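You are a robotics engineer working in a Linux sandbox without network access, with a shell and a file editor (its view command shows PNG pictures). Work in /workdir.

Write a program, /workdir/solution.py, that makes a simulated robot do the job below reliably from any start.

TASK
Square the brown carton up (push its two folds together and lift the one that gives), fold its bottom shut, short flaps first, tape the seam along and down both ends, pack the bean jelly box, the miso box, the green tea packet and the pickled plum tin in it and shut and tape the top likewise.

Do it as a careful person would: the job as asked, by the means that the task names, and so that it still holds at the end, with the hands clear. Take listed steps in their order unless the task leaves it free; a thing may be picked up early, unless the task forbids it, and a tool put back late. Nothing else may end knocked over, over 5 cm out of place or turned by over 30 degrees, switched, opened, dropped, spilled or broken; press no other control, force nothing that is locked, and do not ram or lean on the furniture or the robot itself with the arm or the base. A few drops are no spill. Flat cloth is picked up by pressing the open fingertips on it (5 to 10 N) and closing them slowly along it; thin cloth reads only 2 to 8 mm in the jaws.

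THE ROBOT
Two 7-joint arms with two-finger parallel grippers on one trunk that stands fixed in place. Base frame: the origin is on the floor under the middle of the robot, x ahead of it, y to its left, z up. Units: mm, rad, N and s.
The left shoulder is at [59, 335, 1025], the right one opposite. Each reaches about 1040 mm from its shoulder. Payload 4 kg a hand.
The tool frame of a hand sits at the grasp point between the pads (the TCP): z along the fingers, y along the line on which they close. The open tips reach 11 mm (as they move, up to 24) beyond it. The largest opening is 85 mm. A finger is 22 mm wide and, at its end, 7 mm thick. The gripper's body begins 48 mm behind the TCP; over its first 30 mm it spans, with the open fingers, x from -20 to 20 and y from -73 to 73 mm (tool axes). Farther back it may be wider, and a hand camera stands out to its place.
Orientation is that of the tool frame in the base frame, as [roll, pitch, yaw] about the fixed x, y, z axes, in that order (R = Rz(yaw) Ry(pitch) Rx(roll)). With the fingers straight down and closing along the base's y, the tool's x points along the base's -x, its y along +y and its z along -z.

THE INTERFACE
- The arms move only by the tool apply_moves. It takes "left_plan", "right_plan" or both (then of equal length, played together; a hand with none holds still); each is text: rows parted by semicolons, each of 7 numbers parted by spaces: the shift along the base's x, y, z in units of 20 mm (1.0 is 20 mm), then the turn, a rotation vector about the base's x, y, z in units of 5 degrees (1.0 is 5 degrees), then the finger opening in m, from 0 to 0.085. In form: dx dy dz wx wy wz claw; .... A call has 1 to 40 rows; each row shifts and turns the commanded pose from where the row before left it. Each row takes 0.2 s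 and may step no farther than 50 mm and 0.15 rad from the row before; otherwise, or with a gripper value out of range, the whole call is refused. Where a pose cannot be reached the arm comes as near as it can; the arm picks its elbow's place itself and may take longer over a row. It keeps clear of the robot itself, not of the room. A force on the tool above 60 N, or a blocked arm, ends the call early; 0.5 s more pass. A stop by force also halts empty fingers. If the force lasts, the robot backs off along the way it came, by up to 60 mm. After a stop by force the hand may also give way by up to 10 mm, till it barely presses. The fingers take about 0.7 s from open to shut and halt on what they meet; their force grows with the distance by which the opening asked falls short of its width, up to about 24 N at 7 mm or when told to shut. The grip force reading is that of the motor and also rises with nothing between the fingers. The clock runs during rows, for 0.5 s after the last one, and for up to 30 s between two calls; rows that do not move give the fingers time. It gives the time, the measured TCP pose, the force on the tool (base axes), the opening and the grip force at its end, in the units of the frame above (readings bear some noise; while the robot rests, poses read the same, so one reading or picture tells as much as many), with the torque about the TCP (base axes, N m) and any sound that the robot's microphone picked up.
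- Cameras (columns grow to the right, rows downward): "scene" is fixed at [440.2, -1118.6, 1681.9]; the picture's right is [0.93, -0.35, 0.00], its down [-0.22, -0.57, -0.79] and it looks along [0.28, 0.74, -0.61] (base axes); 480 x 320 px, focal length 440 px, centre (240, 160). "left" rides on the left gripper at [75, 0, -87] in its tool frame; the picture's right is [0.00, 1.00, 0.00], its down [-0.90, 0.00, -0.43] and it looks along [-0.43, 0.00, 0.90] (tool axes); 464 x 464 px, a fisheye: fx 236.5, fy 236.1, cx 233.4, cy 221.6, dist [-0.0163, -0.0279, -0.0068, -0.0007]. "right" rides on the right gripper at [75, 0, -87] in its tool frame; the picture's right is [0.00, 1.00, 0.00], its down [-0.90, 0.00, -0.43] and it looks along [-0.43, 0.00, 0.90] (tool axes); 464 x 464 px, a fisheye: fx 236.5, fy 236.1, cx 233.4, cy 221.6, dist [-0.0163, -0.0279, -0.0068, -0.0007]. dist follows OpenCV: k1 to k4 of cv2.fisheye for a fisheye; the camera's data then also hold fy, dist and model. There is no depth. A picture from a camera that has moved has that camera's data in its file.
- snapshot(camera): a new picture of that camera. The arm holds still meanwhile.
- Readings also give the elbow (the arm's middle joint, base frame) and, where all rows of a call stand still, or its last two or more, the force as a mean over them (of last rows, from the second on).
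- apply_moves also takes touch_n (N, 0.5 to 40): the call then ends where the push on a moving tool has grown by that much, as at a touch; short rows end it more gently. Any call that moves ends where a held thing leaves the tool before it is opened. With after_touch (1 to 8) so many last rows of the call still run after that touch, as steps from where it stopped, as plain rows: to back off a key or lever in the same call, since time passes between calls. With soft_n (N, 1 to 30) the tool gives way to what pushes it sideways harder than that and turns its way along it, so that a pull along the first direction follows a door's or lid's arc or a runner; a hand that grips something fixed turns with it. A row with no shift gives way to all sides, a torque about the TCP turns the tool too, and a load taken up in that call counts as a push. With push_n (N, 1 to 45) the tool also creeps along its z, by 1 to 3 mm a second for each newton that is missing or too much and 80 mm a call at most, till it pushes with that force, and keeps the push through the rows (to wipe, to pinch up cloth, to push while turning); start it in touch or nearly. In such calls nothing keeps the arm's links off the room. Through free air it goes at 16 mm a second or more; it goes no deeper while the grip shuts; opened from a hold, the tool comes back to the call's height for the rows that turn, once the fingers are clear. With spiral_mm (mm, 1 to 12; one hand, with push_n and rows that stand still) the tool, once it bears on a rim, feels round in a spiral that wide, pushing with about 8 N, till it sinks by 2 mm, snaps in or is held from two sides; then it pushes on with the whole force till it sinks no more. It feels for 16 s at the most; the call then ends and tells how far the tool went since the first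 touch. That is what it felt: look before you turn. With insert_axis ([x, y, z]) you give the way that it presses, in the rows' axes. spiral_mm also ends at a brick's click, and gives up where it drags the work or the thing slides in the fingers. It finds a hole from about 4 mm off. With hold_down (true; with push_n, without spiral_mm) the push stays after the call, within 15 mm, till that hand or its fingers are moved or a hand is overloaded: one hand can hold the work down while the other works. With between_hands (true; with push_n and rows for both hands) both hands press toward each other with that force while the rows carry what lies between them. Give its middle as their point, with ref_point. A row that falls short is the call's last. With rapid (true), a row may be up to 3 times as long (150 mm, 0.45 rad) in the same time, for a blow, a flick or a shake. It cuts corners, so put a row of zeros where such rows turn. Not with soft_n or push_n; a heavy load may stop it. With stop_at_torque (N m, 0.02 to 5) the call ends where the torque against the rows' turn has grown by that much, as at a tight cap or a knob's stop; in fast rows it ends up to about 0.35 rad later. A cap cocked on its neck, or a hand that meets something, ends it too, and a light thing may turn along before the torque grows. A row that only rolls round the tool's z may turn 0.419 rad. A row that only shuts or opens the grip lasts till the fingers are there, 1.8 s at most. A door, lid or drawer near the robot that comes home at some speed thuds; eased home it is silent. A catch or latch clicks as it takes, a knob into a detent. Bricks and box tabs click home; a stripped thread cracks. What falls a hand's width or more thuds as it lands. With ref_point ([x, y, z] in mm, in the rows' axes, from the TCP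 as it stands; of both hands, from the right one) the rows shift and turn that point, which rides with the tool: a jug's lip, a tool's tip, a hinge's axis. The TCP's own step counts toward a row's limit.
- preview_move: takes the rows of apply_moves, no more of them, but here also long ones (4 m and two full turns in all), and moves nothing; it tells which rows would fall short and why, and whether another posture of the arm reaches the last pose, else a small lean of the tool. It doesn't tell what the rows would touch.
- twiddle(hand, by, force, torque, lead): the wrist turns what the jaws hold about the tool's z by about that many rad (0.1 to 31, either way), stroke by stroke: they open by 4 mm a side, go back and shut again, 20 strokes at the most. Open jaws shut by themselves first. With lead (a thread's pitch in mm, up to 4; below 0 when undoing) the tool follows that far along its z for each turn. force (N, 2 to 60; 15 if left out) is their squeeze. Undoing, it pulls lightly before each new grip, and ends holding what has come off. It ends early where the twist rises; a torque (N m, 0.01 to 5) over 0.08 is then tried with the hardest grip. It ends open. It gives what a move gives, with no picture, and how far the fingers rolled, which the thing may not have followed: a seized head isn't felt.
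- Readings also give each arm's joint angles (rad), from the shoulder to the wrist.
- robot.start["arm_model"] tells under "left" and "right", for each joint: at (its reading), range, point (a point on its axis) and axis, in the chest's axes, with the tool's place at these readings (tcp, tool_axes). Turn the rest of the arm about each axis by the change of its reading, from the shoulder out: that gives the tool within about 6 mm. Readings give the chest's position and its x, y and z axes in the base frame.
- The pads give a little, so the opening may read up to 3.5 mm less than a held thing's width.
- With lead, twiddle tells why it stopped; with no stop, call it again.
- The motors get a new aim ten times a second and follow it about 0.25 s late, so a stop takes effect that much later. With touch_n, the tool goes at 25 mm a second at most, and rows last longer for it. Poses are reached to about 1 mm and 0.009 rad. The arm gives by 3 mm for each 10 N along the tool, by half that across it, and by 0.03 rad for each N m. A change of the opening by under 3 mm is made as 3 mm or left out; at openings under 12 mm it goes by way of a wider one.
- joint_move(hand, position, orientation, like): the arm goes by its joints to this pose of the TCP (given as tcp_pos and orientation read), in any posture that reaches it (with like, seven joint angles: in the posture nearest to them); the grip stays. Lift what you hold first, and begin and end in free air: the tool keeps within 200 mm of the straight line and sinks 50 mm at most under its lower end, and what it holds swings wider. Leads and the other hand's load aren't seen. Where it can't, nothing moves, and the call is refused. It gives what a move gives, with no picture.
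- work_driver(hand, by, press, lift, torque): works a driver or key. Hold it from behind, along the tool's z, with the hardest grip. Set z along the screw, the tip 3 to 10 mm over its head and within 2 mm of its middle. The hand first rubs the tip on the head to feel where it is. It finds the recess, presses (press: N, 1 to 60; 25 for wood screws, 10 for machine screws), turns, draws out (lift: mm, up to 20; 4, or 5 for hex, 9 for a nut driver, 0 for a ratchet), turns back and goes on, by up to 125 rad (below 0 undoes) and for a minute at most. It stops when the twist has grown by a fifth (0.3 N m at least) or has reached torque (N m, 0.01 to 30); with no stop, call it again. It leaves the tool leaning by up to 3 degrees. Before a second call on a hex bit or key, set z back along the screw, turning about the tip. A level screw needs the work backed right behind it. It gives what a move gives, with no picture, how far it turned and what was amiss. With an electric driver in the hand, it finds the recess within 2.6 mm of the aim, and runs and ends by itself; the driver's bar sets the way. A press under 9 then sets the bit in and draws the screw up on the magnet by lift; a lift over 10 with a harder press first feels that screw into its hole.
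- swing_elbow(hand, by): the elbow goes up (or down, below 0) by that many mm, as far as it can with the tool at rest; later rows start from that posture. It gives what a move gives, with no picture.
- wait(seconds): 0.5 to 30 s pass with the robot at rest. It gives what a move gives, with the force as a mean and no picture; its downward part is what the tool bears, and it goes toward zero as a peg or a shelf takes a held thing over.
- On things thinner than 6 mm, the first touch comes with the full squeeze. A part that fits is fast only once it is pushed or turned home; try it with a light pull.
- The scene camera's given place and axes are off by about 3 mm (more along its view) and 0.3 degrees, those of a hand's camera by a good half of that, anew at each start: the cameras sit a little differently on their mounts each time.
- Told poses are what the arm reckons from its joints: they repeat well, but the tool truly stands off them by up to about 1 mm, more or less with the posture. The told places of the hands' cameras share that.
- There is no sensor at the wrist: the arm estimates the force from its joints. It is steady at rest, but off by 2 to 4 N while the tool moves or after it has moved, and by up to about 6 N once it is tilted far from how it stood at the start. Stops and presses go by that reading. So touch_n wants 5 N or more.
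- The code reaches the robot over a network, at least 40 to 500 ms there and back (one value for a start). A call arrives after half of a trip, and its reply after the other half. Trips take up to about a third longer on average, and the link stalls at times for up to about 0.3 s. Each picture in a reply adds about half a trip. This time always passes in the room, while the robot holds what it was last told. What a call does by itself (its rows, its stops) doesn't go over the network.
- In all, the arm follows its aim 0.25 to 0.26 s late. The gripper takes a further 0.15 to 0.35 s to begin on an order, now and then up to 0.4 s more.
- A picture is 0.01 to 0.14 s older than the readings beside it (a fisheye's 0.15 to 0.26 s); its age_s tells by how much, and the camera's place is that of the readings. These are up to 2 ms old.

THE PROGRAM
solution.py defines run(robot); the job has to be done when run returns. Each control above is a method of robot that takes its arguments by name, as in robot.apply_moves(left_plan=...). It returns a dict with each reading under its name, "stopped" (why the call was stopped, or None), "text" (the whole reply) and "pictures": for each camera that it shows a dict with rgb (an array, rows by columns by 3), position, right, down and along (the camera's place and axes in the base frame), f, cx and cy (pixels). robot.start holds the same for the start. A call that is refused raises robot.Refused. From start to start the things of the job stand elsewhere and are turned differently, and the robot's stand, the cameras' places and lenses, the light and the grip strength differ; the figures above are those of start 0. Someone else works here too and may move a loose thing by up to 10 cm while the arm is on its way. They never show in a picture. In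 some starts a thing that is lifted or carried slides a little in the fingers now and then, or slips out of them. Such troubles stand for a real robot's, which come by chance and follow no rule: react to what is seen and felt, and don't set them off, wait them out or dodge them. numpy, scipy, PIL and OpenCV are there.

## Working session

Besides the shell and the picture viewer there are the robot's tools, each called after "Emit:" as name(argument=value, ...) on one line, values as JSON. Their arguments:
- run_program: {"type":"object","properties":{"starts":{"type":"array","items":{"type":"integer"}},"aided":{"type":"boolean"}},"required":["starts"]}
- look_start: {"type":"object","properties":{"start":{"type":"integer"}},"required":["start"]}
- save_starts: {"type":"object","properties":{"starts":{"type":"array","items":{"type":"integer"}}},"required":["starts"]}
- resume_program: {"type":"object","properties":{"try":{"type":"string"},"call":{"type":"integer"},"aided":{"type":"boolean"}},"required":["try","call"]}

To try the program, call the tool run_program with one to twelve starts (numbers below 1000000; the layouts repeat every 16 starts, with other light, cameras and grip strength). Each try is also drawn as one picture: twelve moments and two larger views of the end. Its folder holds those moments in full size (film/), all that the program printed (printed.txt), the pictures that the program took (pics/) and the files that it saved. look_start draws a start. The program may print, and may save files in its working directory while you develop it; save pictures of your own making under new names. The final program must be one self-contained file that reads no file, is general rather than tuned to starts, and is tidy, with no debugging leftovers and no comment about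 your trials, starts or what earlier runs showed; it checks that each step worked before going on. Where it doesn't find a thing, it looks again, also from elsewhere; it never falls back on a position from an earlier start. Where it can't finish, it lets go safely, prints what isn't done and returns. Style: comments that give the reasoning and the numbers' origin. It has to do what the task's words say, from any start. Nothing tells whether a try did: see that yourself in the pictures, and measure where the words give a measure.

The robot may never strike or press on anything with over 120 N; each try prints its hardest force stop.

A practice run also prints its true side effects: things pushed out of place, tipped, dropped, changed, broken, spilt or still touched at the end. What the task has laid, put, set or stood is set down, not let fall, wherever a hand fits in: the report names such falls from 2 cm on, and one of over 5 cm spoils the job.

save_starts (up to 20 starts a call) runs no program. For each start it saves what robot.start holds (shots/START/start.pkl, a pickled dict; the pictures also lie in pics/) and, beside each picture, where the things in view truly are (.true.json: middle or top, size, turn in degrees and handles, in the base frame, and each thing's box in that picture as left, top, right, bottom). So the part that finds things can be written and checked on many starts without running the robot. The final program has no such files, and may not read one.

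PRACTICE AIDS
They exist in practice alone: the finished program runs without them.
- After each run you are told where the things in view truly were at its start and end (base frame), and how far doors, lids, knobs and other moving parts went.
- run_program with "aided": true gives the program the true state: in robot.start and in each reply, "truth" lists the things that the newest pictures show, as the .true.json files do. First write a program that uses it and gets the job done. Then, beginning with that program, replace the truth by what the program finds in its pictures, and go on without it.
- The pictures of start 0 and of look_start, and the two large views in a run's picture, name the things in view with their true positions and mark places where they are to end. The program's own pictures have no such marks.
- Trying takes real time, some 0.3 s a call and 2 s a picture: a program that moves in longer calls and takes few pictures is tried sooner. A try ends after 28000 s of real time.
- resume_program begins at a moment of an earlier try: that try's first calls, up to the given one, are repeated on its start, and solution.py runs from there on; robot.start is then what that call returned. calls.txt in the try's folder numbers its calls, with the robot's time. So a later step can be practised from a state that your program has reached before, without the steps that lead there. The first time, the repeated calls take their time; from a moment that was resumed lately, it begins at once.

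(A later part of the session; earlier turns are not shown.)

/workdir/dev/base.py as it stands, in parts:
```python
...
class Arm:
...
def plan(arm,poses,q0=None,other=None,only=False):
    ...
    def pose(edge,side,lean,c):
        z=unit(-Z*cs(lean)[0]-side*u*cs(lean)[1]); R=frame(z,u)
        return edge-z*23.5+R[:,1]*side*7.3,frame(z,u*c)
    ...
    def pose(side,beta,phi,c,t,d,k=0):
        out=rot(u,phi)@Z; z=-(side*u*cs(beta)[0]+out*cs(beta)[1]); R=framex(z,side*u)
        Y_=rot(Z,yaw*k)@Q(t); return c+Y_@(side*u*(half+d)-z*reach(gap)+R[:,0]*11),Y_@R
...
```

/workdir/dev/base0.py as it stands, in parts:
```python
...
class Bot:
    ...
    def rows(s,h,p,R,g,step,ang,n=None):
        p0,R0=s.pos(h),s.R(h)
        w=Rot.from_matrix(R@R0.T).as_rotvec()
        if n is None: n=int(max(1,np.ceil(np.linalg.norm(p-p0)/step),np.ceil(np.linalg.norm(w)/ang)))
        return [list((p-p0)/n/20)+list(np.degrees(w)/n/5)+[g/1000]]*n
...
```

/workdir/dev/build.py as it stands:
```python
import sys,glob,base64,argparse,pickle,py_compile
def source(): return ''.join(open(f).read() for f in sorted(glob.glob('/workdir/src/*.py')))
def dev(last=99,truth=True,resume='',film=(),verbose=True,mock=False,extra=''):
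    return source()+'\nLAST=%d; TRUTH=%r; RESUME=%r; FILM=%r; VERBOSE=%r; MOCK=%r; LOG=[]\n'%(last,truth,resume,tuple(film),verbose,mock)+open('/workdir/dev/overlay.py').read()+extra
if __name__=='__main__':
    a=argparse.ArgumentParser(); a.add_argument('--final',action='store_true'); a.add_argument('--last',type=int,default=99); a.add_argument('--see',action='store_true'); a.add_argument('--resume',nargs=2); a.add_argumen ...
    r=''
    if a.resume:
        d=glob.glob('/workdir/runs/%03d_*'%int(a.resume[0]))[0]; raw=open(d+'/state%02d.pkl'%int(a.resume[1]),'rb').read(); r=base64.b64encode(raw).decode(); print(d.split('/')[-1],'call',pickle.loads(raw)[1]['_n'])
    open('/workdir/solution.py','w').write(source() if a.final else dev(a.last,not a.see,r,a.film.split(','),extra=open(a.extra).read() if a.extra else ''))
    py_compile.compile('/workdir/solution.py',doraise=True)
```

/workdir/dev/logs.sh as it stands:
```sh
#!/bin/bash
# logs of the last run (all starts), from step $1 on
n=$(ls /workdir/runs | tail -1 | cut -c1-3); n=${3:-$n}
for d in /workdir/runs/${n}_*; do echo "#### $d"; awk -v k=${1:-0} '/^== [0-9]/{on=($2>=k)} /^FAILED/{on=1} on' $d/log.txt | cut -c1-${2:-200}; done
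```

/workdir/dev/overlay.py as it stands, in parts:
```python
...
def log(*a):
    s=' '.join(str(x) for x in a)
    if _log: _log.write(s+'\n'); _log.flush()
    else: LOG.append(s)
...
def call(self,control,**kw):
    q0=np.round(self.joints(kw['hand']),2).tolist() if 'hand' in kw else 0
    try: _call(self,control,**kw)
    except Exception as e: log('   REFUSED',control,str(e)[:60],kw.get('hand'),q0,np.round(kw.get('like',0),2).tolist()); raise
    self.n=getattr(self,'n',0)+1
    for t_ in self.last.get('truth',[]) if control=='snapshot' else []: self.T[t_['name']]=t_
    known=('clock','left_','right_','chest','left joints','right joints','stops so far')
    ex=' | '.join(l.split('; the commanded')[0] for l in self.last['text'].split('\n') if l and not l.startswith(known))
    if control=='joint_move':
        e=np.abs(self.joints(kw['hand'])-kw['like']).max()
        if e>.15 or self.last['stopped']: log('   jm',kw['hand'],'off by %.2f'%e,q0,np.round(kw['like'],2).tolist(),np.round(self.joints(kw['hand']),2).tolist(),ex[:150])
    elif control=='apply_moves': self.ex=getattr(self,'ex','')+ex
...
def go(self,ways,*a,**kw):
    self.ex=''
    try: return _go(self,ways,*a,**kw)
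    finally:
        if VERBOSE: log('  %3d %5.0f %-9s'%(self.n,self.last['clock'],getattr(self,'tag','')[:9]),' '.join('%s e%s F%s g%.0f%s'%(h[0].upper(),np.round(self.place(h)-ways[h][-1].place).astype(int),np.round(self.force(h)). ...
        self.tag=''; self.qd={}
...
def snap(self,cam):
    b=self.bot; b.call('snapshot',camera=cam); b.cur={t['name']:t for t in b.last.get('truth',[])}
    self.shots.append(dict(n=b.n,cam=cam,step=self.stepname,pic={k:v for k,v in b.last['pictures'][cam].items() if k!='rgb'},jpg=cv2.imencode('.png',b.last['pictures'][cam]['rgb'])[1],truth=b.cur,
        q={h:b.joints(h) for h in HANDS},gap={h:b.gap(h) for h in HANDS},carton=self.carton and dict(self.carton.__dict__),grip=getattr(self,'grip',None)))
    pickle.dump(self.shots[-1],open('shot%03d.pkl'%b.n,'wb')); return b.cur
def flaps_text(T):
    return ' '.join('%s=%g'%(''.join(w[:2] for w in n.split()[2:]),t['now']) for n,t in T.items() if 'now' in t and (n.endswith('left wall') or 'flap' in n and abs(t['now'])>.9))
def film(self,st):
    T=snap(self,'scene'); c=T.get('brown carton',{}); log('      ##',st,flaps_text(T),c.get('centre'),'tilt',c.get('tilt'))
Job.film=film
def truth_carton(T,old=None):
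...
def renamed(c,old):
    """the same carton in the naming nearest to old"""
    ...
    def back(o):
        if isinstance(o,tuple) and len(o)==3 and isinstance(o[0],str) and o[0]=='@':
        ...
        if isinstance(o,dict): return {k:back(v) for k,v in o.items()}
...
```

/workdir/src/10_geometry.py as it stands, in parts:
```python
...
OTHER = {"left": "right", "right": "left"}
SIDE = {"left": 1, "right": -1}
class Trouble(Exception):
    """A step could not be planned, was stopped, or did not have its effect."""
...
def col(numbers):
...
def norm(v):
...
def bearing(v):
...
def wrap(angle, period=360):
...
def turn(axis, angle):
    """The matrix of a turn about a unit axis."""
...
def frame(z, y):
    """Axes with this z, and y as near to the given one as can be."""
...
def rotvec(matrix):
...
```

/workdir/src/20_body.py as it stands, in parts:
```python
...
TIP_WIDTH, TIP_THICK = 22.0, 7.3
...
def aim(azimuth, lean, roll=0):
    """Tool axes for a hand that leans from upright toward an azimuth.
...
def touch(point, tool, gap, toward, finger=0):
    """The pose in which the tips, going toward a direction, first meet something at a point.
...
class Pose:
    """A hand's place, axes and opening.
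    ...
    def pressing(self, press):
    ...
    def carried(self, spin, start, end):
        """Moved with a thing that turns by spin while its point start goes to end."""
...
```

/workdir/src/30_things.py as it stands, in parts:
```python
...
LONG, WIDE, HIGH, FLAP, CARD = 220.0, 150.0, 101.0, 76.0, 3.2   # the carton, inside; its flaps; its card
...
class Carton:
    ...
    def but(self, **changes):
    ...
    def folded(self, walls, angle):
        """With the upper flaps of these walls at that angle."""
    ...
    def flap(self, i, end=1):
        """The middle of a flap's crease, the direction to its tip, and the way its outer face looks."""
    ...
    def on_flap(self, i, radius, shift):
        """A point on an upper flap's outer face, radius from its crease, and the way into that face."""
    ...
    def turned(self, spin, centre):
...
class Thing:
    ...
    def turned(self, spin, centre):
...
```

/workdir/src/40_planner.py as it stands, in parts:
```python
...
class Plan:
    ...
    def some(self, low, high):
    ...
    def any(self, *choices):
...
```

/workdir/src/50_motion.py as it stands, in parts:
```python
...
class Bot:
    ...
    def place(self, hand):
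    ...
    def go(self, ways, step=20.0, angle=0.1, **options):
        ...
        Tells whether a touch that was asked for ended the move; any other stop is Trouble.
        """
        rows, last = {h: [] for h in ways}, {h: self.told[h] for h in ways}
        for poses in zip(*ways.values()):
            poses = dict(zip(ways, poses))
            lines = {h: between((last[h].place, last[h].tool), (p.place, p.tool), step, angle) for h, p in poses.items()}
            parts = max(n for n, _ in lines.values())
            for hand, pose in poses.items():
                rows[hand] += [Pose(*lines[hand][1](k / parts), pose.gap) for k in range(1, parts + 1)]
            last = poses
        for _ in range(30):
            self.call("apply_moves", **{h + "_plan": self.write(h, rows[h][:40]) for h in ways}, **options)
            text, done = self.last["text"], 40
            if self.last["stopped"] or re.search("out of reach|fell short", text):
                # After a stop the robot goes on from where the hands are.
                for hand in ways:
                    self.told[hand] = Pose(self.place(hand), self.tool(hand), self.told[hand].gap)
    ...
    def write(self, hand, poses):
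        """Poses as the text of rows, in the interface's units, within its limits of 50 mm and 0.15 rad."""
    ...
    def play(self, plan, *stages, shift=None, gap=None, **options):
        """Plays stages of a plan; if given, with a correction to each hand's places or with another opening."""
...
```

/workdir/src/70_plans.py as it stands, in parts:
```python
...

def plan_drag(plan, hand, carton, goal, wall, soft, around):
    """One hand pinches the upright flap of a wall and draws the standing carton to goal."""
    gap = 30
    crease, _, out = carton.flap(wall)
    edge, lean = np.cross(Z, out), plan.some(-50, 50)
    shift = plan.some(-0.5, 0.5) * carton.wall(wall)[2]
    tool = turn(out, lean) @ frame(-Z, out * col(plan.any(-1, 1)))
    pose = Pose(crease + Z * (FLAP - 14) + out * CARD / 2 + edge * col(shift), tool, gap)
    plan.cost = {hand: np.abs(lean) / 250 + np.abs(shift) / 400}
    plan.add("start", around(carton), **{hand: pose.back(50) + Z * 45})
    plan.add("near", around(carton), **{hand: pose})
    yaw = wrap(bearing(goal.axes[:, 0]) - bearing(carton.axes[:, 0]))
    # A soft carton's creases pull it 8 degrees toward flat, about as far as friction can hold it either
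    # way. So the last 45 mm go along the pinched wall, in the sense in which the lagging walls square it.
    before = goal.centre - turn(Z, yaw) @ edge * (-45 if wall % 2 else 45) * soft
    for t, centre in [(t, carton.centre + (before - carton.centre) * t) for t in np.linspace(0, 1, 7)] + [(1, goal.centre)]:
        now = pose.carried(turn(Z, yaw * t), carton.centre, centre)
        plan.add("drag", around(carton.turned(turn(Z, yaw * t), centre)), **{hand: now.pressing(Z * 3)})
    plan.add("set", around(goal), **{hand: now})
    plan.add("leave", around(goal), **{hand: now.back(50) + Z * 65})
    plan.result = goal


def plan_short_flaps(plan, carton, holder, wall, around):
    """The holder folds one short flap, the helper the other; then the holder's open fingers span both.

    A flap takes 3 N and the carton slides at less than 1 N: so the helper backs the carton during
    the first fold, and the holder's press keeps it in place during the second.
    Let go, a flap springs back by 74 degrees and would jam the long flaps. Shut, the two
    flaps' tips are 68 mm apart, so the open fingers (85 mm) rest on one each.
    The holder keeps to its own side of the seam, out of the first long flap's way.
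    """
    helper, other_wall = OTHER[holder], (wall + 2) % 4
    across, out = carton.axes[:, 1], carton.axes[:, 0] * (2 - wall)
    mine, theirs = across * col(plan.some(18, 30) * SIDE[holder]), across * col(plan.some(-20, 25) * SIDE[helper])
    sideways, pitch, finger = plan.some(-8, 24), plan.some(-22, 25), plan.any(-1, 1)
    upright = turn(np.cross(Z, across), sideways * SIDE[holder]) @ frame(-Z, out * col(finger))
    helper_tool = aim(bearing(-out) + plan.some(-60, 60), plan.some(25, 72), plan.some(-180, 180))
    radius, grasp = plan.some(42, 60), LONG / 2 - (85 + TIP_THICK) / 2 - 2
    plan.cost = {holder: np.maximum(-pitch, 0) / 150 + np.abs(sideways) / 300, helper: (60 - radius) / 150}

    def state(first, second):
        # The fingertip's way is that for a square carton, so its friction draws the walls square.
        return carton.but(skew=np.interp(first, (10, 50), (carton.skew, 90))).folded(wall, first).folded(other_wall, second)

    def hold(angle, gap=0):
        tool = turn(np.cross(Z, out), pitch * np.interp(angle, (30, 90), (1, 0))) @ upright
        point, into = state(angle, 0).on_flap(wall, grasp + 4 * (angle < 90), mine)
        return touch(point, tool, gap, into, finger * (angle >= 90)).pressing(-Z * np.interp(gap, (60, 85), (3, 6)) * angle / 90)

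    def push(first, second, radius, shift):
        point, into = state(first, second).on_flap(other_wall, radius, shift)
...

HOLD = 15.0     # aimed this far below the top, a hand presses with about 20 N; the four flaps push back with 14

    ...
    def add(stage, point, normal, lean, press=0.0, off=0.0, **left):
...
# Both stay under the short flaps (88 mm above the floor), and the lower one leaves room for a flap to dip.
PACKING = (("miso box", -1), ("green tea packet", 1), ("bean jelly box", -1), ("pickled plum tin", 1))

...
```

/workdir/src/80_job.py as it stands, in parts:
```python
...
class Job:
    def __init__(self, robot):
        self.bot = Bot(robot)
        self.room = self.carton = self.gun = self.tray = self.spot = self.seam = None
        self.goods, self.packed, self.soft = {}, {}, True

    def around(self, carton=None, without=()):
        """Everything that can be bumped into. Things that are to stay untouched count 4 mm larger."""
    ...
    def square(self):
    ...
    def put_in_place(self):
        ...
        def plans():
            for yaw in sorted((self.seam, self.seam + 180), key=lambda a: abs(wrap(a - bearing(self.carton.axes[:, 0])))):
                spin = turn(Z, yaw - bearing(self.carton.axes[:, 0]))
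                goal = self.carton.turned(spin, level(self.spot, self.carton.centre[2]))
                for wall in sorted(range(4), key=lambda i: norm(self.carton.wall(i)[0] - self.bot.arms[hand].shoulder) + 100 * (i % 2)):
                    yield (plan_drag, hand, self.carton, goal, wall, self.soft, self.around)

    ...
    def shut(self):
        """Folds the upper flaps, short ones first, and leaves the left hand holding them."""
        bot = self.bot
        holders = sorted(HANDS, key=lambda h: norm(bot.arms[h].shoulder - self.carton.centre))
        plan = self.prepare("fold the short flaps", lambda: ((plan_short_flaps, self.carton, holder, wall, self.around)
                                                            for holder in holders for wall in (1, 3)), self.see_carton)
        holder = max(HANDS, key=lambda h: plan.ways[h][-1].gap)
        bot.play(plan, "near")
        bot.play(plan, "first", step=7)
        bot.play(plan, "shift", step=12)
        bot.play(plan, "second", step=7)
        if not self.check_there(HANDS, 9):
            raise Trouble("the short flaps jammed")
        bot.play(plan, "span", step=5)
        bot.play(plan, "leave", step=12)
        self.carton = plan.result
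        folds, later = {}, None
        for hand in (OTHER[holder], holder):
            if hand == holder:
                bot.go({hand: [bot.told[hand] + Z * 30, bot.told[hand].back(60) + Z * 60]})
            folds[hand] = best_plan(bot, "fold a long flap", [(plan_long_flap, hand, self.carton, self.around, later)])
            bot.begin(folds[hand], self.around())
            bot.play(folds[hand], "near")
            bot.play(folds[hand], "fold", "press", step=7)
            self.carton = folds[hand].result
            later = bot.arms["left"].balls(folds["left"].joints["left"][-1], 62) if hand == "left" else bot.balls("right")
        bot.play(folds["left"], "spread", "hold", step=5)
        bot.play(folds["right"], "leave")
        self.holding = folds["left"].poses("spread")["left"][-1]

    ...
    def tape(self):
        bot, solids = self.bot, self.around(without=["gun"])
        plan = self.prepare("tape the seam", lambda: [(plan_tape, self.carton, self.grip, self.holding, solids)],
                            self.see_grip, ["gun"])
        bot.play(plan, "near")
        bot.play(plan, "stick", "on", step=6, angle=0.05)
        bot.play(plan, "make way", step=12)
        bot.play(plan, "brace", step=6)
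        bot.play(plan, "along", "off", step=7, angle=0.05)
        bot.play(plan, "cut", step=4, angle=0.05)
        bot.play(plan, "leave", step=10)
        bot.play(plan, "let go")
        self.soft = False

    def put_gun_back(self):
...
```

```bash
cd /workdir; dev/logs.sh 5 170 | grep -v "jm \|REFUSED"
```

```text
#### /workdir/runs/031_start1
== 5 put it in place  call 45  t=124
 plan move the carton =1.00 1.00 1s ['r az134 ln4']
   47   129           R e[1 0 0] F[ 1 -2  0] g30 
   53   138 near      R e[ 0  1 -1] F[ 0 -1 -1] g30 
   54   140           R e[ 0  0 -1] F[ 0 -1  0] g4 
   55   144 drag+set  R e[-1 -1  0] F[0 0 0] g4 
   56   145           R e[-1  0  0] F[ 1  0 -1] g30 
   57   147 leave     R e[-1  0 -1] F[0 0 0] g30 
      ## ('leave',) lewa=82.9 [569.0, -142.0, 866.0] tilt 90
   carton off by [ 3.5 -3.5  0. ] 0.2 deg lewa=82.9
== 6 shut the bottom  call 60  t=147
 plan fold the short flaps =0.92 0.92 4s ['r az-128 ln11', 'l az120 ln35']
   61   154           R e[-1  0 -1] F[0 0 0] g0 
   67   164 near      R e[0 0 1] F[ 0  0 -1] g0 L e[0 0 0] F[0 0 2] g0 
   68   169 first     R e[ 6 -5 20] F[  5 -10  25] g0 L e[-2  4  0] F[-5  7  4] g0 
      ## ('first',) lebofl=7.6 ribofl=72 lewa=83.1 babofl=-16.2 frtofl=-1.4 batofl=1.4 [573.0, -133.0, 866.0] tilt 90
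   70   171 shift     R e[0 1 2] F[ 1 -2  2] g0 L e[0 0 1] F[-1  0  2] g0 
   71   175 second    R e[0 0 0] F[0 0 1] g0 L e[0 0 0] F[0 0 3] g0 
      ## ('second',) lebofl=1.1 lewa=87.1 babofl=-3.4 ribofl=49.8 [633.0, -188.0, 866.0] tilt 90
   73   179 span      R e[ 3 -4  6] F[ 4 -8  9] g85 L e[0 2 0] F[-2  4  2] g0 
   74   182 leave     R e[ 1 -2  6] F[ 2 -6  9] g85 L e[0 1 1] F[0 0 2] g0 
      ## ('leave',) lebofl=-7.2 lewa=87.6 babofl=-3.6 ribofl=49.8 [551.0, -183.0, 867.0] tilt 90
 plan fold a long flap =1.00 1.00 1s ['l az87 ln49']
   77   188 near      L e[-1 -1  0] F[1 0 3] g0 
   78   193 fold+pres L e[1 3 0] F[0 5 5] g0 
      ## ('fold', 'press') lebofl=-14.1 lewa=77.5 frbofl=6.8 babofl=-11.7 ribofl=49.8 frtofl=2.9 [540.0, -185.0, 867.0] tilt 90
   80   195           R e[0 0 0] F[0 0 0] g85 
 plan fold a long flap =1.00 1.00 1s ['r az-128 ln51']
   81   198           R e[0 0 0] F[0 0 1] g0 
   85   205 near      R e[ 0  1 -1] F[ 2 -3  3] g0 
   86   211 fold+pres R e[ 6 -1 17] F[-2 -3 29] g0 
      ## ('fold', 'press') lewa=67.2 babofl=-7 frbofl=1.6 ribofl=22.5 batofl=2.5 frtofl=-4.4 [545.0, -159.0, 866.0] tilt 90
   88   215 spread+ho L e[-1  0  2] F[2 2 5] g65 
      ## ('spread', 'hold') lebofl=2.5 lewa=62 babofl=-9.5 ribofl=23.2 frtofl=-5.9 batofl=1.2 [547.0, -159.0, 866.0] tilt 90
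   90   218 leave     R e[0 0 0] F[2 0 0] g0 
      ## ('leave',) lewa=71.7 ribofl=26.4 babofl=-6.6 [538.0, -180.0, 866.0] tilt 90
== 7 take the tape gun  call 91  t=218
 plan tape the seam =1.00 0.89>1.00 8s ['r az-141 ln62', 'l az95 ln49']
 plan take the tape gun =1.00 1.00 1s ['r az-169 ln30']
   92   228           R e[0 0 0] F[ 2 -1  0] g50 
  107   267 near      R e[ 0 -1  0] F[ 0 -1  1] g50 
  108   269 on        R e[ 0 -1  0] F[ 0 -2  2] g50 
      ## ('on',) lewa=71.7 babofl=-6.6 [538.0, -180.0, 866.0] tilt 90
  110   270           R e[-1  0  0] F[-1 -2  3] g22 
  111   275 up        R e[0 0 0] F[ 0 -2 -5] g22 
   grip: gun centre in tool [ 41.  -16.8  32. ] expected [ 41.6 -18.   24. ] yaw/tilt 11.0 11 gap 22.1
   pivoted by -8.0
== 8 tape the bottom  call 112  t=275
 plan tape the seam =1.00 1.00 2s ['r az-151 ln58', 'l az94 ln49']
   grip: gun centre in tool [ 46.1 -17.3  28. ] expected [ 37.8 -18.   29.5] yaw/tilt 150.0 89 gap 22.1
   pivoted by 6.8
 plan tape the seam =1.00 1.00 2s ['r az-143 ln62', 'l az94 ln49']
   grip: gun centre in tool [ 45.2 -16.8  27.8] expected [ 41.1 -18.   24.9] yaw/tilt 116.0 95 gap 22.1
  125   307 near      R e[0 0 0] F[ 2 -1 -2] g22 L e[0 0 0] F[0 0 4] g63 
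  127   318 stick+on  R e[ 0 -1  1] F[ 3 -2 -3] g22 L e[0 0 0] F[0 0 3] g63 
      ## ('stick', 'on') lewa=76.7 babofl=-5.1 ribofl=30.2 [493.0, -196.0, 866.0] tilt 90
  129   320 make way  R e[ 0 -1  1] F[ 2 -2 -3] g22 L e[0 0 0] F[0 0 3] g0 
  130   322 brace     R e[ 0 -1  2] F[ 3 -2 -3] g22 L e[1 0 0] F[-1  0  4] g0 
  132   334 along+off R e[0 0 2] F[ 1 -1 -2] g22 L e[1 0 0] F[-1  0  4] g0 
      ## ('along', 'off') babofl=-5 lewa=77.2 ribofl=30.9 [482.0, -208.0, 866.0] tilt 90
  134   338 cut       R e[-1  0  1] F[ 1 -1 -2] g22 L e[1 0 0] F[0 0 4] g0 
      ## ('cut',) babofl=-5 lewa=77.2 ribofl=30.9 [482.0, -208.0, 866.0] tilt 90
  136   342 leave     R e[-1 -1  2] F[ 0 -1 -3] g22 L e[1 0 0] F[0 0 4] g0 
      ## ('leave',) babofl=-5 lewa=77.2 ribofl=30.9 [482.0, -208.0, 866.0] tilt 90
  138   345 let go    R e[-1  0  1] F[ 0 -1 -2] g22 L e[ 0 -1 -1] F[-1  0  2] g0 
== 9 put the tape gun back  call 138  t=345
   grip: gun centre in tool [ 45.8 -16.7  28. ] expected [ 41.1 -18.   24.9] yaw/tilt -28.0 95 gap 22.1
 plan put the tape gun back =1.00 1.00 1s ['r az-169 ln31']
  162   396           R e[0 0 0] F[-1  0 -2] g22 
  163   398           R e[1 0 1] F[0 0 0] g22 
  164   399           R e[0 0 0] F[ 0 -1  1] g50 
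  165   402           R e[ 0 -1  0] F[-1 -1  0] g50 
== END call 165 t=402 
#### /workdir/runs/031_start4
== 5 put it in place  call 44  t=124
 plan move the carton =1.00 1.00 1s ['r az143 ln2']
   51   143           R e[0 0 1] F[-2  0  1] g30 
   57   152 near      R e[0 0 0] F[ 0  0 -1] g30 
   58   154           R e[0 0 0] F[0 0 0] g4 
   59   158 drag+set  R e[0 0 0] F[0 0 0] g4 
   60   159           R e[0 1 0] F[-1  0 -1] g30 
   61   161 leave     R e[ 0  1 -1] F[ 0  0 -2] g30 
      ## ('leave',) lewa=83.7 [577.0, -79.0, 866.0] tilt 90
   carton off by [ 2.2 -0.7  0. ] 0.3 deg lewa=83.7
== 6 shut the bottom  call 64  t=161
 plan fold the short flaps =0.91 0.91 4s ['r az-119 ln8', 'l az151 ln45']
   65   168           R e[0 1 0] F[ 0 -1 -1] g0 L e[0 0 0] F[0 0 0] g0 
   73   184 near      R e[0 0 1] F[0 0 0] g0 L e[0 0 0] F[-2 -2  0] g0 
   74   189 first     R e[0 0 2] F[ 1 -1  2] g0 L e[-1  0  0] F[-5  1 -1] g0 
      ## ('first',) lebofl=2.9 ribofl=92.7 lewa=87.4 babofl=-1.5 [589.0, -71.0, 866.0] tilt 90
   76   191 shift     R e[0 0 1] F[ 0 -1  2] g0 L e[0 0 1] F[-2 -2 -1] g0 
   77   196 second    R e[0 0 0] F[-1  0  0] g0 L e[-1  0  0] F[-1  0  0] g0 
      ## ('second',) lebofl=1.4 lewa=86.2 babofl=-1.4 ribofl=51.8 [652.0, -115.0, 866.0] tilt 90
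   79   199 span      R e[ 0 -1  1] F[ 0 -3  3] g85 L e[-1  2 -1] F[-3  2 -2] g0 
   80   203 leave     R e[ 0  0 -1] F[-1  1 -1] g85 L e[0 0 1] F[-1 -2 -1] g0 
      ## ('leave',) lebofl=-1.4 lewa=85 babofl=-2.5 ribofl=51.8 [536.0, -97.0, 866.0] tilt 90
 plan fold a long flap =1.00 1.00 1s ['l az97 ln63']
   86   216 near      L e[0 0 0] F[0 0 0] g0 
   87   221 fold+pres L e[2 5 1] F[1 8 4] g0 
      ## ('fold', 'press') lebofl=-7.9 lewa=79.9 babofl=-9.7 ribofl=52 [533.0, -108.0, 867.0] tilt 90
   89   223           R e[0 0 0] F[-1  0 -1] g85 
 plan fold a long flap =1.00 1.00 1s ['r az-119 ln52']
   90   226           R e[ 0  0 -1] F[-1  0  0] g0 
   94   232 near      R e[ 0  0 -1] F[-3 -1  1] g0 
   95   238 fold+pres R e[-1 -1  1] F[-2 -1  4] g0 
      ## ('fold', 'press') babofl=-1.3 lewa=85.8 ribofl=52 [508.0, -89.0, 866.0] tilt 90
   97   241 spread+ho L e[0 0 0] F[0 0 2] g62 
      ## ('spread', 'hold') lebofl=1.3 lewa=94.3 frbofl=-1.7 ribofl=51.9 [504.0, -113.0, 866.0] tilt 90
   99   244 leave     R e[ 0 -1  0] F[-3 -1  0] g0 
      ## ('leave',) lebofl=1.3 lewa=94.2 ribofl=51.9 frbofl=-1.6 [505.0, -113.0, 866.0] tilt 90
== 7 take the tape gun  call 100  t=244
 plan tape the seam =1.00 1.00 2s ['r az-130 ln61', 'l az101 ln63']
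 plan take the tape gun =1.00 1.00 1s ['r az172 ln30']
  101   248           R e[0 0 0] F[-3 -1  1] g50 
  105   256 near      R e[-1  0  0] F[-1 -1  1] g50 
  106   258 on        R e[0 0 0] F[-1  0  1] g50 
      ## ('on',) lebofl=1.2 lewa=89.9 frbofl=-1.2 batofl=1.4 [517.0, -143.0, 866.0] tilt 90
  108   260           R e[0 0 0] F[-1  0  1] g22 
  109   265 up        R e[0 0 0] F[-2  0 -5] g22 
   grip: gun centre in tool [ 40.1 -17.6  30.4] expected [ 41.6 -18.   24. ] yaw/tilt -8.0 10 gap 22.1
   pivoted by -7.2
== 8 tape the bottom  call 110  t=265
 plan tape the seam =0.99 0.99 2s ['r az-142 ln60', 'l az101 ln63']
   grip: gun centre in tool [ 40.8 -16.9  30.5] expected [ 38.3 -18.   29. ] yaw/tilt 94.0 93 gap 22.1
  122   297 near      R e[-1  0  0] F[-3 -1 -4] g22 L e[ 0  0 -1] F[ 0 -1  0] g62 
  124   308 stick+on  R e[-1  0  1] F[-2  0  1] g22 L e[0 0 0] F[ 0 -1  0] g62 
      ## ('stick', 'on') lebofl=1.2 lewa=88.2 babofl=1.7 frbofl=-1.2 ribofl=51.6 frtofl=1.5 [489.0, -144.0, 865.0] tilt 88
  126   310 make way  R e[-1  0  1] F[-3  0  0] g22 L e[0 0 0] F[ 0 -1  1] g0 
  127   312 brace     R e[-1  0  1] F[-3  0  0] g22 L e[1 0 0] F[1 0 2] g0 
  129   324 along+off R e[1 0 0] F[-2 -2 -2] g22 L e[1 0 0] F[1 0 1] g0 heard: thud, thud
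      ## ('along', 'off')  [413.0, 143.0, 2.0] tilt 0
  131   327 cut       R e[0 0 0] F[-3 -1 -3] g22 L e[1 0 0] F[1 1 1] g0 
      ## ('cut',)  [413.0, 143.0, 2.0] tilt 0
  133   332 leave     R e[ 0 -1  1] F[-3 -2 -4] g22 L e[1 0 0] F[1 1 1] g0 
      ## ('leave',)  [413.0, 143.0, 2.0] tilt 0
  135   334 let go    R e[1 0 0] F[-2 -1 -4] g22 L e[0 0 0] F[ 0 -2 -1] g0 
== 9 put the tape gun back  call 135  t=334
   grip: gun centre in tool [ 40.9 -17.6  29.3] expected [ 38.3 -18.   29. ] yaw/tilt -26.0 92 gap 22.1
 plan put the tape gun back =1.00 1.00 1s ['r az172 ln37']
  143   356           R e[-1 -1  0] F[-1 -1 -3] g22 
  144   357           R e[0 0 1] F[-1  0 -2] g22 
  145   359           R e[0 0 1] F[-1  0  0] g50 
  146   362           R e[ 0  0 -1] F[ 0  0 -1] g50 
== END call 146 t=362 heard: thud, thud
```

```bash
cd /workdir; awk '/^== 6/,/^== 7/' runs/029_start4/log.txt | grep -v "jm \|plan" | cut -c1-170; for r in 017 018; do d=$(ls -d runs/${r}_* | head -1); echo $d; cut -c1-190 $d/log.txt | head -42; done
```

```text
== 6 shut the bottom  call 58  t=149
      why: 0.33 apart leave19 [  7 -55 -63]-[-42  15 -93] ; 0.98 r leave19 [   0    0 -102] s9 ; 0.98 l span12 [-42  15 -93] s15
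   59   163           R e[0 1 0] F[-1  0  0] g0 
   67   179 near      R e[0 0 1] F[-1 -1  0] g0 L e[0 0 0] F[-1  0  0] g0 
   68   184 fold      R e[ 13 -12  21] F[ 15 -10  19] g0 L e[-6  2 14] F[-22  11  25] g0 
      ## ('fold',) lebofl=69 ribofl=70.1 frbofl=-27.1 lewa=78.1 babofl=-29 [591.0, -74.0, 866.0] tilt 90
   70   188 span      R e[ 13 -11  16] F[ 10 -12  16] g86 L e[-2  3 19] F[-15  11  29] g0 
      ## ('span',) lebofl=75.2 frbofl=-28.8 ribofl=73.2 lewa=81.4 babofl=-24.6 frtofl=-2.5 batofl=5.1 [597.0, -74.0, 866.0] tilt 90
   72   192 leave     R e[ 2 -1  6] F[ 1 -1  8] g87 L e[1 1 0] F[-1 -1 -1] g0 
   75   197 near      L e[2 2 0] F[1 4 2] g0 
   76   203 fold+pres L e[12  6 29] F[ 6 11 43] g0 
      ## ('fold', 'press') babofl=45.1 ribofl=88.6 lebofl=84 frbofl=-10.1 lewa=87.4 batofl=-2.2 frtofl=18.9 [564.0, -105.0, 862.0] tilt 89
   78   205           R e[ 1 -1  0] F[-2  1 -1] g85 
   79   207           R e[ 0 -1 -1] F[-2  1 -1] g0 
   83   214 near      R e[ 1 -1  4] F[-1 -2  9] g0 
   84   220 fold+pres R e[-2 -2 17] F[-12  -8  29] g0 
      ## ('fold', 'press') babofl=4.1 ribofl=64.1 lebofl=51.9 frbofl=4.3 lewa=90 batofl=4.6 [537.0, -133.0, 866.0] tilt 90
   86   223 spread+ho L e[21 18 14] F[24 18 20] g62 
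      ## ('spread', 'hold') babofl=5 ribofl=64.5 frbofl=3.6 lebofl=52 lewa=89.3 batofl=-2.4 frtofl=12.3 [532.0, -140.0, 865.0] tilt 89
   88   226 leave     R e[-1 -1  0] F[-3  0  0] g0 
== 7 take the tape gun  call 88  t=226
runs/017_start4
[658.5 -40.5 866. ] [0. 1. 0.]
options [144, 144]
plan left 144 [0.29, 0.38, 0.05, 1.49, -0.7, 0.94, 1.81] {'reach': 200, 'joint': 144, 'wall': 195, 'table': 246, 'wrist': 222, 'other': 155}
  jm 129.0 [-0.3  0.3  0.1] [0.257, 0.38, -0.002, 1.478, -0.672, 0.935, 1.789] 
options [-62, -62, -62, -62]
plan right -62 [0.16, 1.2, -1.49, -0.03, -2.34, -1.71, 1.2] {'reach': -51, 'joint': -62, 'wall': 616, 'table': 208, 'wrist': 355, 'other': 121}
runs/018_start4
[658.5 -40.5 866. ] [0. 1. 0.]
options [144, 144]
plan left 144 [0.29, 0.38, 0.05, 1.49, -0.7, 0.94, 1.81] {'reach': 200, 'joint': 144, 'wall': 195, 'table': 246, 'wrist': 222, 'other': 155}
  jm 129.0 [-0.2 -0.1 -0.3] [0.237, 0.38, -0.026, 1.485, -0.67, 0.923, 1.789] 
options [50, 45, 50, 44]
plan right 50 [-0.26, 1.36, -1.84, 0.54, -2.39, -1.47, 1.13] {'reach': 200, 'joint': 50, 'wall': 636, 'table': 184, 'wrist': 314, 'other': 153}
  jm 131.1 [-0.2  0.1  0.8] [-0.258, 1.36, -1.833, 0.532, -2.391, -1.475, 1.127] 
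133.1 L [584.4  30.8 997.1] err [0.1 0.9 0. ] 0.3deg F [-0.6 -0.1 -0.2] gap 50.4 0.2 el [ 251  295 1398] 
133.1 R [758.9 -44.6 996.8] err [-0.5 -0.  -0.4] 0.2deg F [-2.9 -0.7  1.7] gap 0.0 17.9 el [ 466 -425 1082] 
136.7 L [635.6  28.3 984.7] err [-12.3  -1.    7.2] 2.3deg F [-25.5   6.7  15. ] gap 56.0 13.9 el [ 288  285 1375] 
136.7 R [698.8 -41.6 978.9] err [ 14.5 -11.2  11.2] 2.3deg F [20.9 -7.1 12.4] gap 0.0 17.9 el [ 444 -496 1073] 
   ## 45 carton [573.0, -33.0, 866.0] yaw -100 tilt 90 babofl=24.1 frbofl=23.9 lebofl=82.7 ribofl=82.7 lewa=89.9 batofl=1.1
139.3 L [661.8  27.  936.1] err [ 0.5 -1.1  7.5] 0.5deg F [-2.4  1.3 11.3] gap 50.9 1.1 el [ 377  264 1293] 
139.3 R [682.8 -40.8 939. ] err [-0.5 -1.   4.1] 0.6deg F [-2.8 -2.9  5.7] gap 0.0 17.6 el [ 439 -509 1049] 
   ## shut carton [576.0, -27.0, 866.0] yaw -103 tilt 90 babofl=88.1 lebofl=89.6 frbofl=87.6 lewa=91.5 ribofl=89.6 batofl=1.1
142.1 R [ 675.4 -190.6 1039. ] err [-1.3 -0.1 -0.2] 0.1deg F [-3.8 -1.5  0.8] gap 0.0 18.1 el [ 393 -577 1095] 
[-1.7  1.4 10.2]
   ## held carton [576.0, -27.0, 866.0] yaw -103 tilt 90 lebofl=89.6 frbofl=87.7 babofl=87.7 lewa=91.5 ribofl=89.6 batofl=1.1
plan right 70 [-0.6, 1.11, -1.37, 0.94, -2.05, -1.69, 2.67] {'reach': 200, 'joint': 70, 'wall': 908, 'table': 120, 'wrist': 418, 'other': 370}
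  jm 149.5 [ 0.1  0.2 -0.6] [-0.597, 1.11, -1.367, 0.948, -2.059, -1.681, 2.672] 
151.1 R [ 657.9 -445.6  809. ] err [-0.4 -0.2 -0.6] 0.2deg F [-0.4  0.  -0.5] gap 54.7 0.1 el [ 376 -577 1152] 
153.2 R [ 657.9 -445.6  769. ] err [-0.1  0.2 -0.4] 0.2deg F [-0.1  0.2 -0.7] gap 54.7 0.0 el [ 381 -580 1132] 
155.1 R [ 657.9 -445.6  769. ] err [-0.3  0.2 -0.2] 0.2deg F [ 0.4 -0.2 -0.5] gap 22.1 24.5 el [ 380 -581 1132] 
   ## grip carton [576.0, -27.0, 866.0] yaw -103 tilt 90 lebofl=89.6 gun [705.0, -434.0, 769.0] yaw -7 tilt 0 frbofl=88.3 babofl=88.1 lewa=91.5 ribofl=89.6 batofl=1.1
160.3 R [ 657.9 -445.6  989. ] err [-0.2  0.8 -0.1] 0.2deg F [-0.9 -0.5 -4.6] gap 22.1 25.1 el [ 362 -533 1235] 
   ## lifted carton [576.0, -27.0, 866.0] yaw -103 tilt 90 lebofl=89.6 babofl=88.1 frbofl=88.4 gun [711.0, -435.0, 964.0] yaw -8 tilt 33 lewa=91.5 ribofl=89.6 batofl=1.1
```

```bash
cd /workdir; python3 - <<'E'
p='src/70_plans.py'; s=open(p).read()
a=s.index('    yaw = wrap(bearing(goal.axes[:, 0]) - bearing(carton.axes[:, 0]))\n    # A soft')
b=s.index('HOLD = 15.0')
s=s[:a]+'''    yaw = wrap(bearing(goal.axes[:, 0]) - bearing(carton.axes[:, 0]))
    for t in np.linspace(0, 1, 7):
        state = carton.turned(turn(Z, yaw * t), carton.centre + (goal.centre - carton.centre) * t)
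        now = pose.carried(turn(Z, yaw * t), carton.centre, state.centre)
        plan.add("drag", around(state), **{hand: now.pressing(Z * 3)})
    plan.add("set", around(goal), **{hand: now})
    plan.add("leave", around(goal), **{hand: now.back(50) + Z * 65})
    plan.result = goal


def plan_short_flaps(plan, carton, holder, wall, around):
    """The holder folds one short flap, the helper the other; then the holder's open fingers span both.

    A fresh crease takes more force than the carton's friction gives, so each push is backed: first by
    the helper, then by the holder's outer finger, hooked over the wall while its inner one holds the flap.
    Let go, a flap springs back by 74 degrees and would jam the long flaps. Shut, the two
    flaps' tips are 68 mm apart, so the open fingers (85 mm) rest on one each.
    The holder keeps to its own side of the seam, out of the first long flap's way.
    """
    helper, other_wall = OTHER[holder], (wall + 2) % 4
    across, out = carton.axes[:, 1], carton.axes[:, 0] * (2 - wall)
    mine, theirs = plan.some(16, 24) * SIDE[holder], plan.some(-20, 25) * SIDE[helper]
    sideways, pitch, finger = plan.some(-8, 24), plan.some(-25, 5), plan.any(-1, 1)
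    upright = turn(np.cross(Z, across), sideways * SIDE[holder]) @ frame(-Z, out * col(finger))
    helper_tool = aim(bearing(-out) + plan.some(-60, 60), plan.some(25, 72), plan.some(-180, 180))
    radius, grasp, slack = plan.some(45, 62), 61.0, 4.0
    hook = grasp + CARD + slack
    plan.cost = {holder: np.maximum(-pitch, 0) / 200 + np.abs(sideways) / 300, helper: (62 - radius) / 150}

    def state(first, second, moved=0.0):
        skew = np.interp(first, (10, 50), (carton.skew, 90))
        return carton.but(skew=skew, centre=carton.centre + out * moved).folded(wall, first).folded(other_wall, second)

    def tilted(angle):
        return turn(np.cross(Z, out), angle) @ upright

    def fold(angle):
        point, into = state(angle, 0).on_flap(wall, grasp + np.interp(angle, (65, 92), (0, TIP_THICK)), across * col(mine))
        tool = tilted(-8 + (pitch + 8) * np.interp(angle, (30, 92), (1, 0)))
        return touch(point, tool, hook, into, -finger).pressing(-Z * angle / 30)

    def hold(side, gap, tilt, angle=92, press=3):
        """The inner (side -1) or the outer finger (+1) stays on the flap, beside the line at grasp."""
        point = state(angle, 0).on_flap(wall, grasp, across * col(mine))[0] + out * side * TIP_THICK / 2
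        return touch(point, tilted(tilt), gap, -Z, side * finger).pressing(-Z * press)

    def push(carton, radius, shift):
        point, into = carton.on_flap(other_wall, radius, across * col(shift))
        return touch(point, helper_tool, 0, into).pressing(-Z * carton.flaps[1, other_wall] / 30)

    # A soft carton stands up to 8 degrees askew and would wedge the flap: backed off the line of the push,
    # toward its sharp corner, it is pressed square.
    brace = push(carton, 14, np.clip(mine - (2 - wall) * np.clip(7 * (carton.skew - 90), -45, 45), -62, 62))
    plan.add("start", around(carton), **{holder: fold(0) + out * 25 + Z * 50, helper: brace - out * 45 + Z * 75})
    plan.add("near", around(carton), **{holder: fold(0) + out * 12, helper: brace - out * 15})
    for angle in (0, 12, 25, 38, 51, 64, 77, 92):
        plan.add("first", around(state(max(angle, 10), 0)), **{holder: fold(angle), helper: brace})
    hooked = around(state(103, 0))
    plan.add("hook", hooked, **{holder: hold(-1, hook, 0, 103)})
    plan.add("shift", hooked, **{helper: brace - out * 10})
    plan.add("shift", hooked, **{helper: push(state(103, 0), radius, theirs) - out * 10})
    for angle in (0, 12, 25, 38, 51, 64, 77, 88, 99):
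        plan.add("second", around(state(103, angle)), **{helper: push(state(103, angle, slack), radius, theirs)})
    # The finger that travels is tilted clear of the card, which it would else drag along.
    both = around(state(92, 99, slack))
    for side, gap, tilt in ((-1, hook, -8), (-1, 45, -8), (-1, 22, -8), (-1, 0, -8), (1, 0, 3), (1, 28, 5), (1, 56, 5), (1, 85, 5)):
        plan.add("span", both, **{holder: hold(side, gap, tilt)})
    plan.add("span", both, **{holder: hold(1, 85, 0, 93, 5)})
    plan.result = state(92, 92, slack)
    last = push(plan.result, radius, theirs).pressing(0 * Z)
    plan.add("leave", around(plan.result), **{helper: last - out * 8 + Z * 6})
    plan.add("leave", around(plan.result), **{helper: last.back(40) - out * 40 + Z * 15})
    plan.add("leave", around(plan.result), **{helper: last.back(80) - out * 50 + Z * 60})


'''+s[b:]
s=s.replace("def plan_drag(plan, hand, carton, goal, wall, soft, around):","def plan_drag(plan, hand, carton, goal, wall, around):")
s=s.replace('PACKING = (("miso box", -1), ("green tea packet", 1), ("bean jelly box", -1), ("pickled plum tin", 1))','PACKING = (("miso box", 1), ("green tea packet", -1), ("bean jelly box", 1), ("pickled plum tin", -1))')
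open(p,'w').write(s)
p='src/80_job.py'; s=open(p).read()
s=s.replace("goal, wall, self.soft, self.around)","goal, wall, self.around)").replace("        self.soft = False\n","").replace("self.goods, self.packed, self.soft = {}, {}, True","self.goods, self.packed = {}, {}")
s=s.replace('''        bot.play(plan, "shift", step=12)
''','''        bot.play(plan, "hook", step=5)
        bot.play(plan, "shift", step=12)
''')
open(p,'w').write(s)
p='src/50_motion.py'; s=open(p).read()
s=s.replace("rows[hand] += [Pose(*lines[hand][1](k / parts), pose.gap) for k in range(1, parts + 1)]",
"""gaps = np.linspace(last[hand].gap, pose.gap, parts + 1)
                rows[hand] += [Pose(*lines[hand][1](k / parts), gaps[k]) for k in range(1, parts + 1)]""")
open(p,'w').write(s)
p='dev/overlay.py'; s=open(p).read()
s=s.replace("""    T=snap(self,'scene'); c=T.get('brown carton',{}); log('      ##',st,flaps_text(T),c.get('centre'),'tilt',c.get('tilt'))""",
"""    T=snap(self,'scene'); c=truth_carton(T); o=''
    if c is not None:
        c=renamed(c,self.carton); d=(c.centre-self.carton.centre)@self.carton.axes; o='off %s %s'%(np.round(d).astype(int),np.round(np.degrees(rotvec(self.carton.axes.T@c.axes))).astype(int))
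    log('      ##',flaps_text(T),o)
    if c is not None and self.stepname[:4] in('shut','tape') and norm(d)>28: raise Trouble('DEV: carton went astray')""")
s=s.replace("if e>.15 or self.last['stopped']: log('   jm'","if e>.35 or self.last['stopped']: log('   jm'")
s=s.replace("        if VERBOSE: log('  %3d","        if VERBOSE and (getattr(self,'tag','') not in('','near','leave') or self.ex or max(norm(self.place(h)-ways[h][-1].place) for h in ways)>3): log('  %3d")
open(p,'w').write(s)
E
time python3 dev/mock.py 4,1 6; grep -A1 "short" tmp/mock1.txt tmp/mock4.txt | cut -c1-250
```

```text
 4 spot [618.5 -13.2 740. ] -30.0 6:fold=0.49 | == END call 66 t=218  (50s)
 1 spot [621. -85. 740.] -39.0 6:fold=0.54 | == END call 64 t=210  (59s)
tmp/mock1.txt: plan fold the short flaps =0.54 0.34>0.46>0.46>0.54 reach:left>reach:left reach:left>reach:left reach:left>reach:left 33s ['r az-128 ln13', 'l az120 ln32']
tmp/mock1.txt-      why: 0.54 l second20 [ 7  3 19] s18 ; 0.66 r reach start0 ; 0.67 r hook12 [   0    0 -102] s9
--
tmp/mock4.txt: plan fold the short flaps =0.49 -0.58>0.46>0.46>0.49 reach:left>reach:left reach:left>reach:left reach:right>reach:right 26s ['r az-119 ln17', 'l az133 ln31']
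tmp/mock4.txt-      why: 0.49 l second20 [ 7  3 19] s18 ; 0.51 r ease span31[ 0.1  0.8 -0.7  1.1 -2.9 -1.1  0.4] ; 0.51 r hook12 [   0    0 -102] s9
real	1m0.362s
user	1m46.469s
sys	0m2.483s
```

```bash
cd /workdir; python3 - <<'E'
p='src/70_plans.py'; s=open(p).read()
s=s.replace('''        plan.add("second", around(state(103, angle)), **{helper: push(state(103, angle, slack), radius, theirs)})''','''        now = state(103, angle, slack)
        plan.add("second", around(now), **{helper: push(now, radius, theirs)})''')
s=s.replace('''    hooked = around(state(103, 0))
''','''    hooked = around(state(103, 0, slack / 2))
''')
open(p,'w').write(s)
E
python3 dev/build.py --last 6 --resume 31 6 --film first,hook,second,span,leave,press,hold; grep -n "== 6" runs/031_*/log.txt; sed -n 58,68p runs/031_start1/calls.txt
```

```text
031_start1 call 60
runs/031_start1/log.txt:43:== 6 shut the bottom  call 60  t=147
runs/031_start4/log.txt:43:== 6 shut the bottom  call 64  t=161
58 147.2 s snapshot
59 147.4 s snapshot
60 147.8 s snapshot
61 153.7 s apply_moves
62 156.3 s joint_move
63 158.8 s joint_move
64 161.2 s joint_move
65 161.3 s snapshot
66 161.7 s snapshot
67 163.7 s apply_moves
68 168.9 s apply_moves
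```

Emit:
resume_program(try="031_start1", call=60, aided=true)

```text
start 1: the program ran to its end; ended at 148 s after 0 calls; force stops 0; side effects: none; picture: runs/032_start1/film.png
truly, at the start (base frame, mm): bean jelly box middle [635.0, 127.0, 758.0], turned 168.0 degrees; brown carton inside top [623.0, -94.0, 818.0], turned -104.0 degrees; miso box middle [691.0, 195.0, 764.0], turned 168.0 degrees; green tea packet middle [708.0, 275.0, 762.0], turned 168.0 degrees; pickled plum tin middle [606.0, 258.0, 765.0], turned 168.0 degrees; green tray middle [653.0, 207.0, 747.0], turned 168.0 degrees; brown carton back bottom flap middle [545.0, -230.0, 751.0], turned to 0.0 degrees (shut 90.0, open 0.0); brown carton front bottom flap middle [580.0, -84.0, 742.0], turned to 0.0 degrees (shut 90.0, open 0.0); brown carton back wall middle [631.0, -251.0, 751.0], turned to 178.0 degrees (shut 90.0, open 0.0); brown carton left bottom flap middle [592.0, -51.0, 748.0], turned to 0.0 degrees (shut 90.0, open 0.0); brown carton left wall middle [675.0, -71.0, 748.0], turned to 2.0 degrees (shut 90.0, open 0.0); brown carton back top flap middle [718.0, -271.0, 751.0], turned to 0.0 degrees (shut 90.0, open 0.0)
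truly, at the end (base frame, mm): brown carton middle [569.0, -142.0, 866.0], turned -39.0 degrees; bean jelly box middle [635.0, 127.0, 758.0], turned 168.0 degrees; brown carton inside top [617.0, -82.0, 911.0], turned -39.0 degrees; miso box middle [691.0, 195.0, 764.0], turned 168.0 degrees; green tea packet middle [708.0, 275.0, 762.0], turned 168.0 degrees; pickled plum tin middle [606.0, 258.0, 765.0], turned 168.0 degrees; brown carton front bottom flap middle [569.0, -142.0, 955.0], turned to 0.1 degrees (shut 90.0, open 0.0); brown carton left bottom flap middle [536.0, -18.0, 951.0], turned to -0.0 degrees (shut 90.0, open 0.0); brown carton right bottom flap middle [711.0, -159.0, 951.0], turned to 0.0 degrees (shut 90.0, open 0.0); brown carton back bottom flap middle [678.0, -35.0, 955.0], turned to 0.0 degrees (shut 90.0, open 0.0); brown carton left wall middle [536.0, -18.0, 866.0], turned to 82.9 degrees (shut 90.0, open 0.0); brown carton right wall middle [711.0, -159.0, 866.0], turned to 82.9 degrees (shut 90.0, open 0.0); brown carton back wall middle [678.0, -35.0, 866.0], turned to 97.1 degrees (shut 90.0, open 0.0); brown carton front top flap middle [569.0, -142.0, 778.0], turned to 0.6 degrees (shut 90.0, open 0.0); brown carton left top flap middle [536.0, -18.0, 782.0], turned to -0.0 degrees (shut 90.0, open 0.0); brown carton right top flap middle [711.0, -159.0, 782.0], turned to 0.0 degrees (shut 90.0, open 0.0)
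truly, parts that move: brown carton back bottom flap turns from 90 (shut) to 0 (open) degrees: 0 at the start, 0 to 0 on the way, 0 at the end; brown carton front bottom flap turns from 90 (shut) to 0 (open) degrees: 0 at the start, 0 to 0.9 on the way, 0.1 at the end; brown carton back wall turns from 90 (shut) to 0 (open) degrees: 178 at the start, 45 to 178 on the way, 97.1 at the end; brown carton left bottom flap turns from 90 (shut) to 0 (open) degrees: 0 at the start, 0 to 0 on the way, -0 at the end; brown carton left wall turns from 90 (shut) to 0 (open) degrees: 2 at the start, 2 to 135 on the way, 82.9 at the end; brown carton back top flap turns from 90 (shut) to 0 (open) degrees: 0 at the start, 0 to 0.3 on the way, 0.3 at the end; brown carton left top flap turns from 90 (shut) to 0 (open) degrees: 0 at the start, 0 to 0 on the way, -0 at the end; brown carton front top flap turns from 90 (shut) to 0 (open) degrees: 0 at the start, 0 to 0.6 on the way, 0.6 at the end
```

```bash
cd /workdir; sed -i "s/except Exception as e: log('   REFUSED'/except Exception as e: self.n+=1; log('   REFUSED'/" dev/overlay.py; dev/logs.sh 5 170 | grep -v "jm \|REFUSED"
```

```text
#### /workdir/runs/032_start1
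== 6 shut the bottom  call 60  t=148
 PLAN FAIL fold the short flaps ['room:left>room:left', 'reach:left>reach:left', 'reach:left>reach:left', 'reach:left>reach:left']
      why: right reach 1702 ; left reach 2479 first4 0 b[-7 -3 19] s18
      why: right reach 2500 first5 1251 b[-7 37 12] s18 ; left reach 0
      why: left reach 0 ; right reach 1862
      why: left reach 0 ; right reach 34 first4 0 b[ 7  3 19] s12
FAILED 6 shut the bottom Trouble('no way to fold the short flaps (no room for the left hand)') 
```

```bash
cd /workdir; python3 - <<'E'
p='src/70_plans.py'; s=open(p).read()
s=s.replace('''        skew = np.interp(first, (10, 50), (carton.skew, 90))
        return carton.but(skew=skew, centre=carton.centre + out * moved).folded(wall, first).folded(other_wall, second)''','''        return carton.but(skew=90, centre=carton.centre + out * moved).folded(wall, first).folded(other_wall, second)''')
s=s.replace("brace = push(carton, 14, np.clip(","brace = push(state(0, 0), 14, np.clip(").replace("{holder: fold(0) + out * 12, helper: brace - out * 15})","{holder: fold(0) + out * 12, helper: brace - out * 22})")
open(p,'w').write(s)
E
python3 dev/build.py --last 6 --resume 31 6 --film first,hook,second,span,leave,press,hold
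```

```text
031_start1 call 60
```

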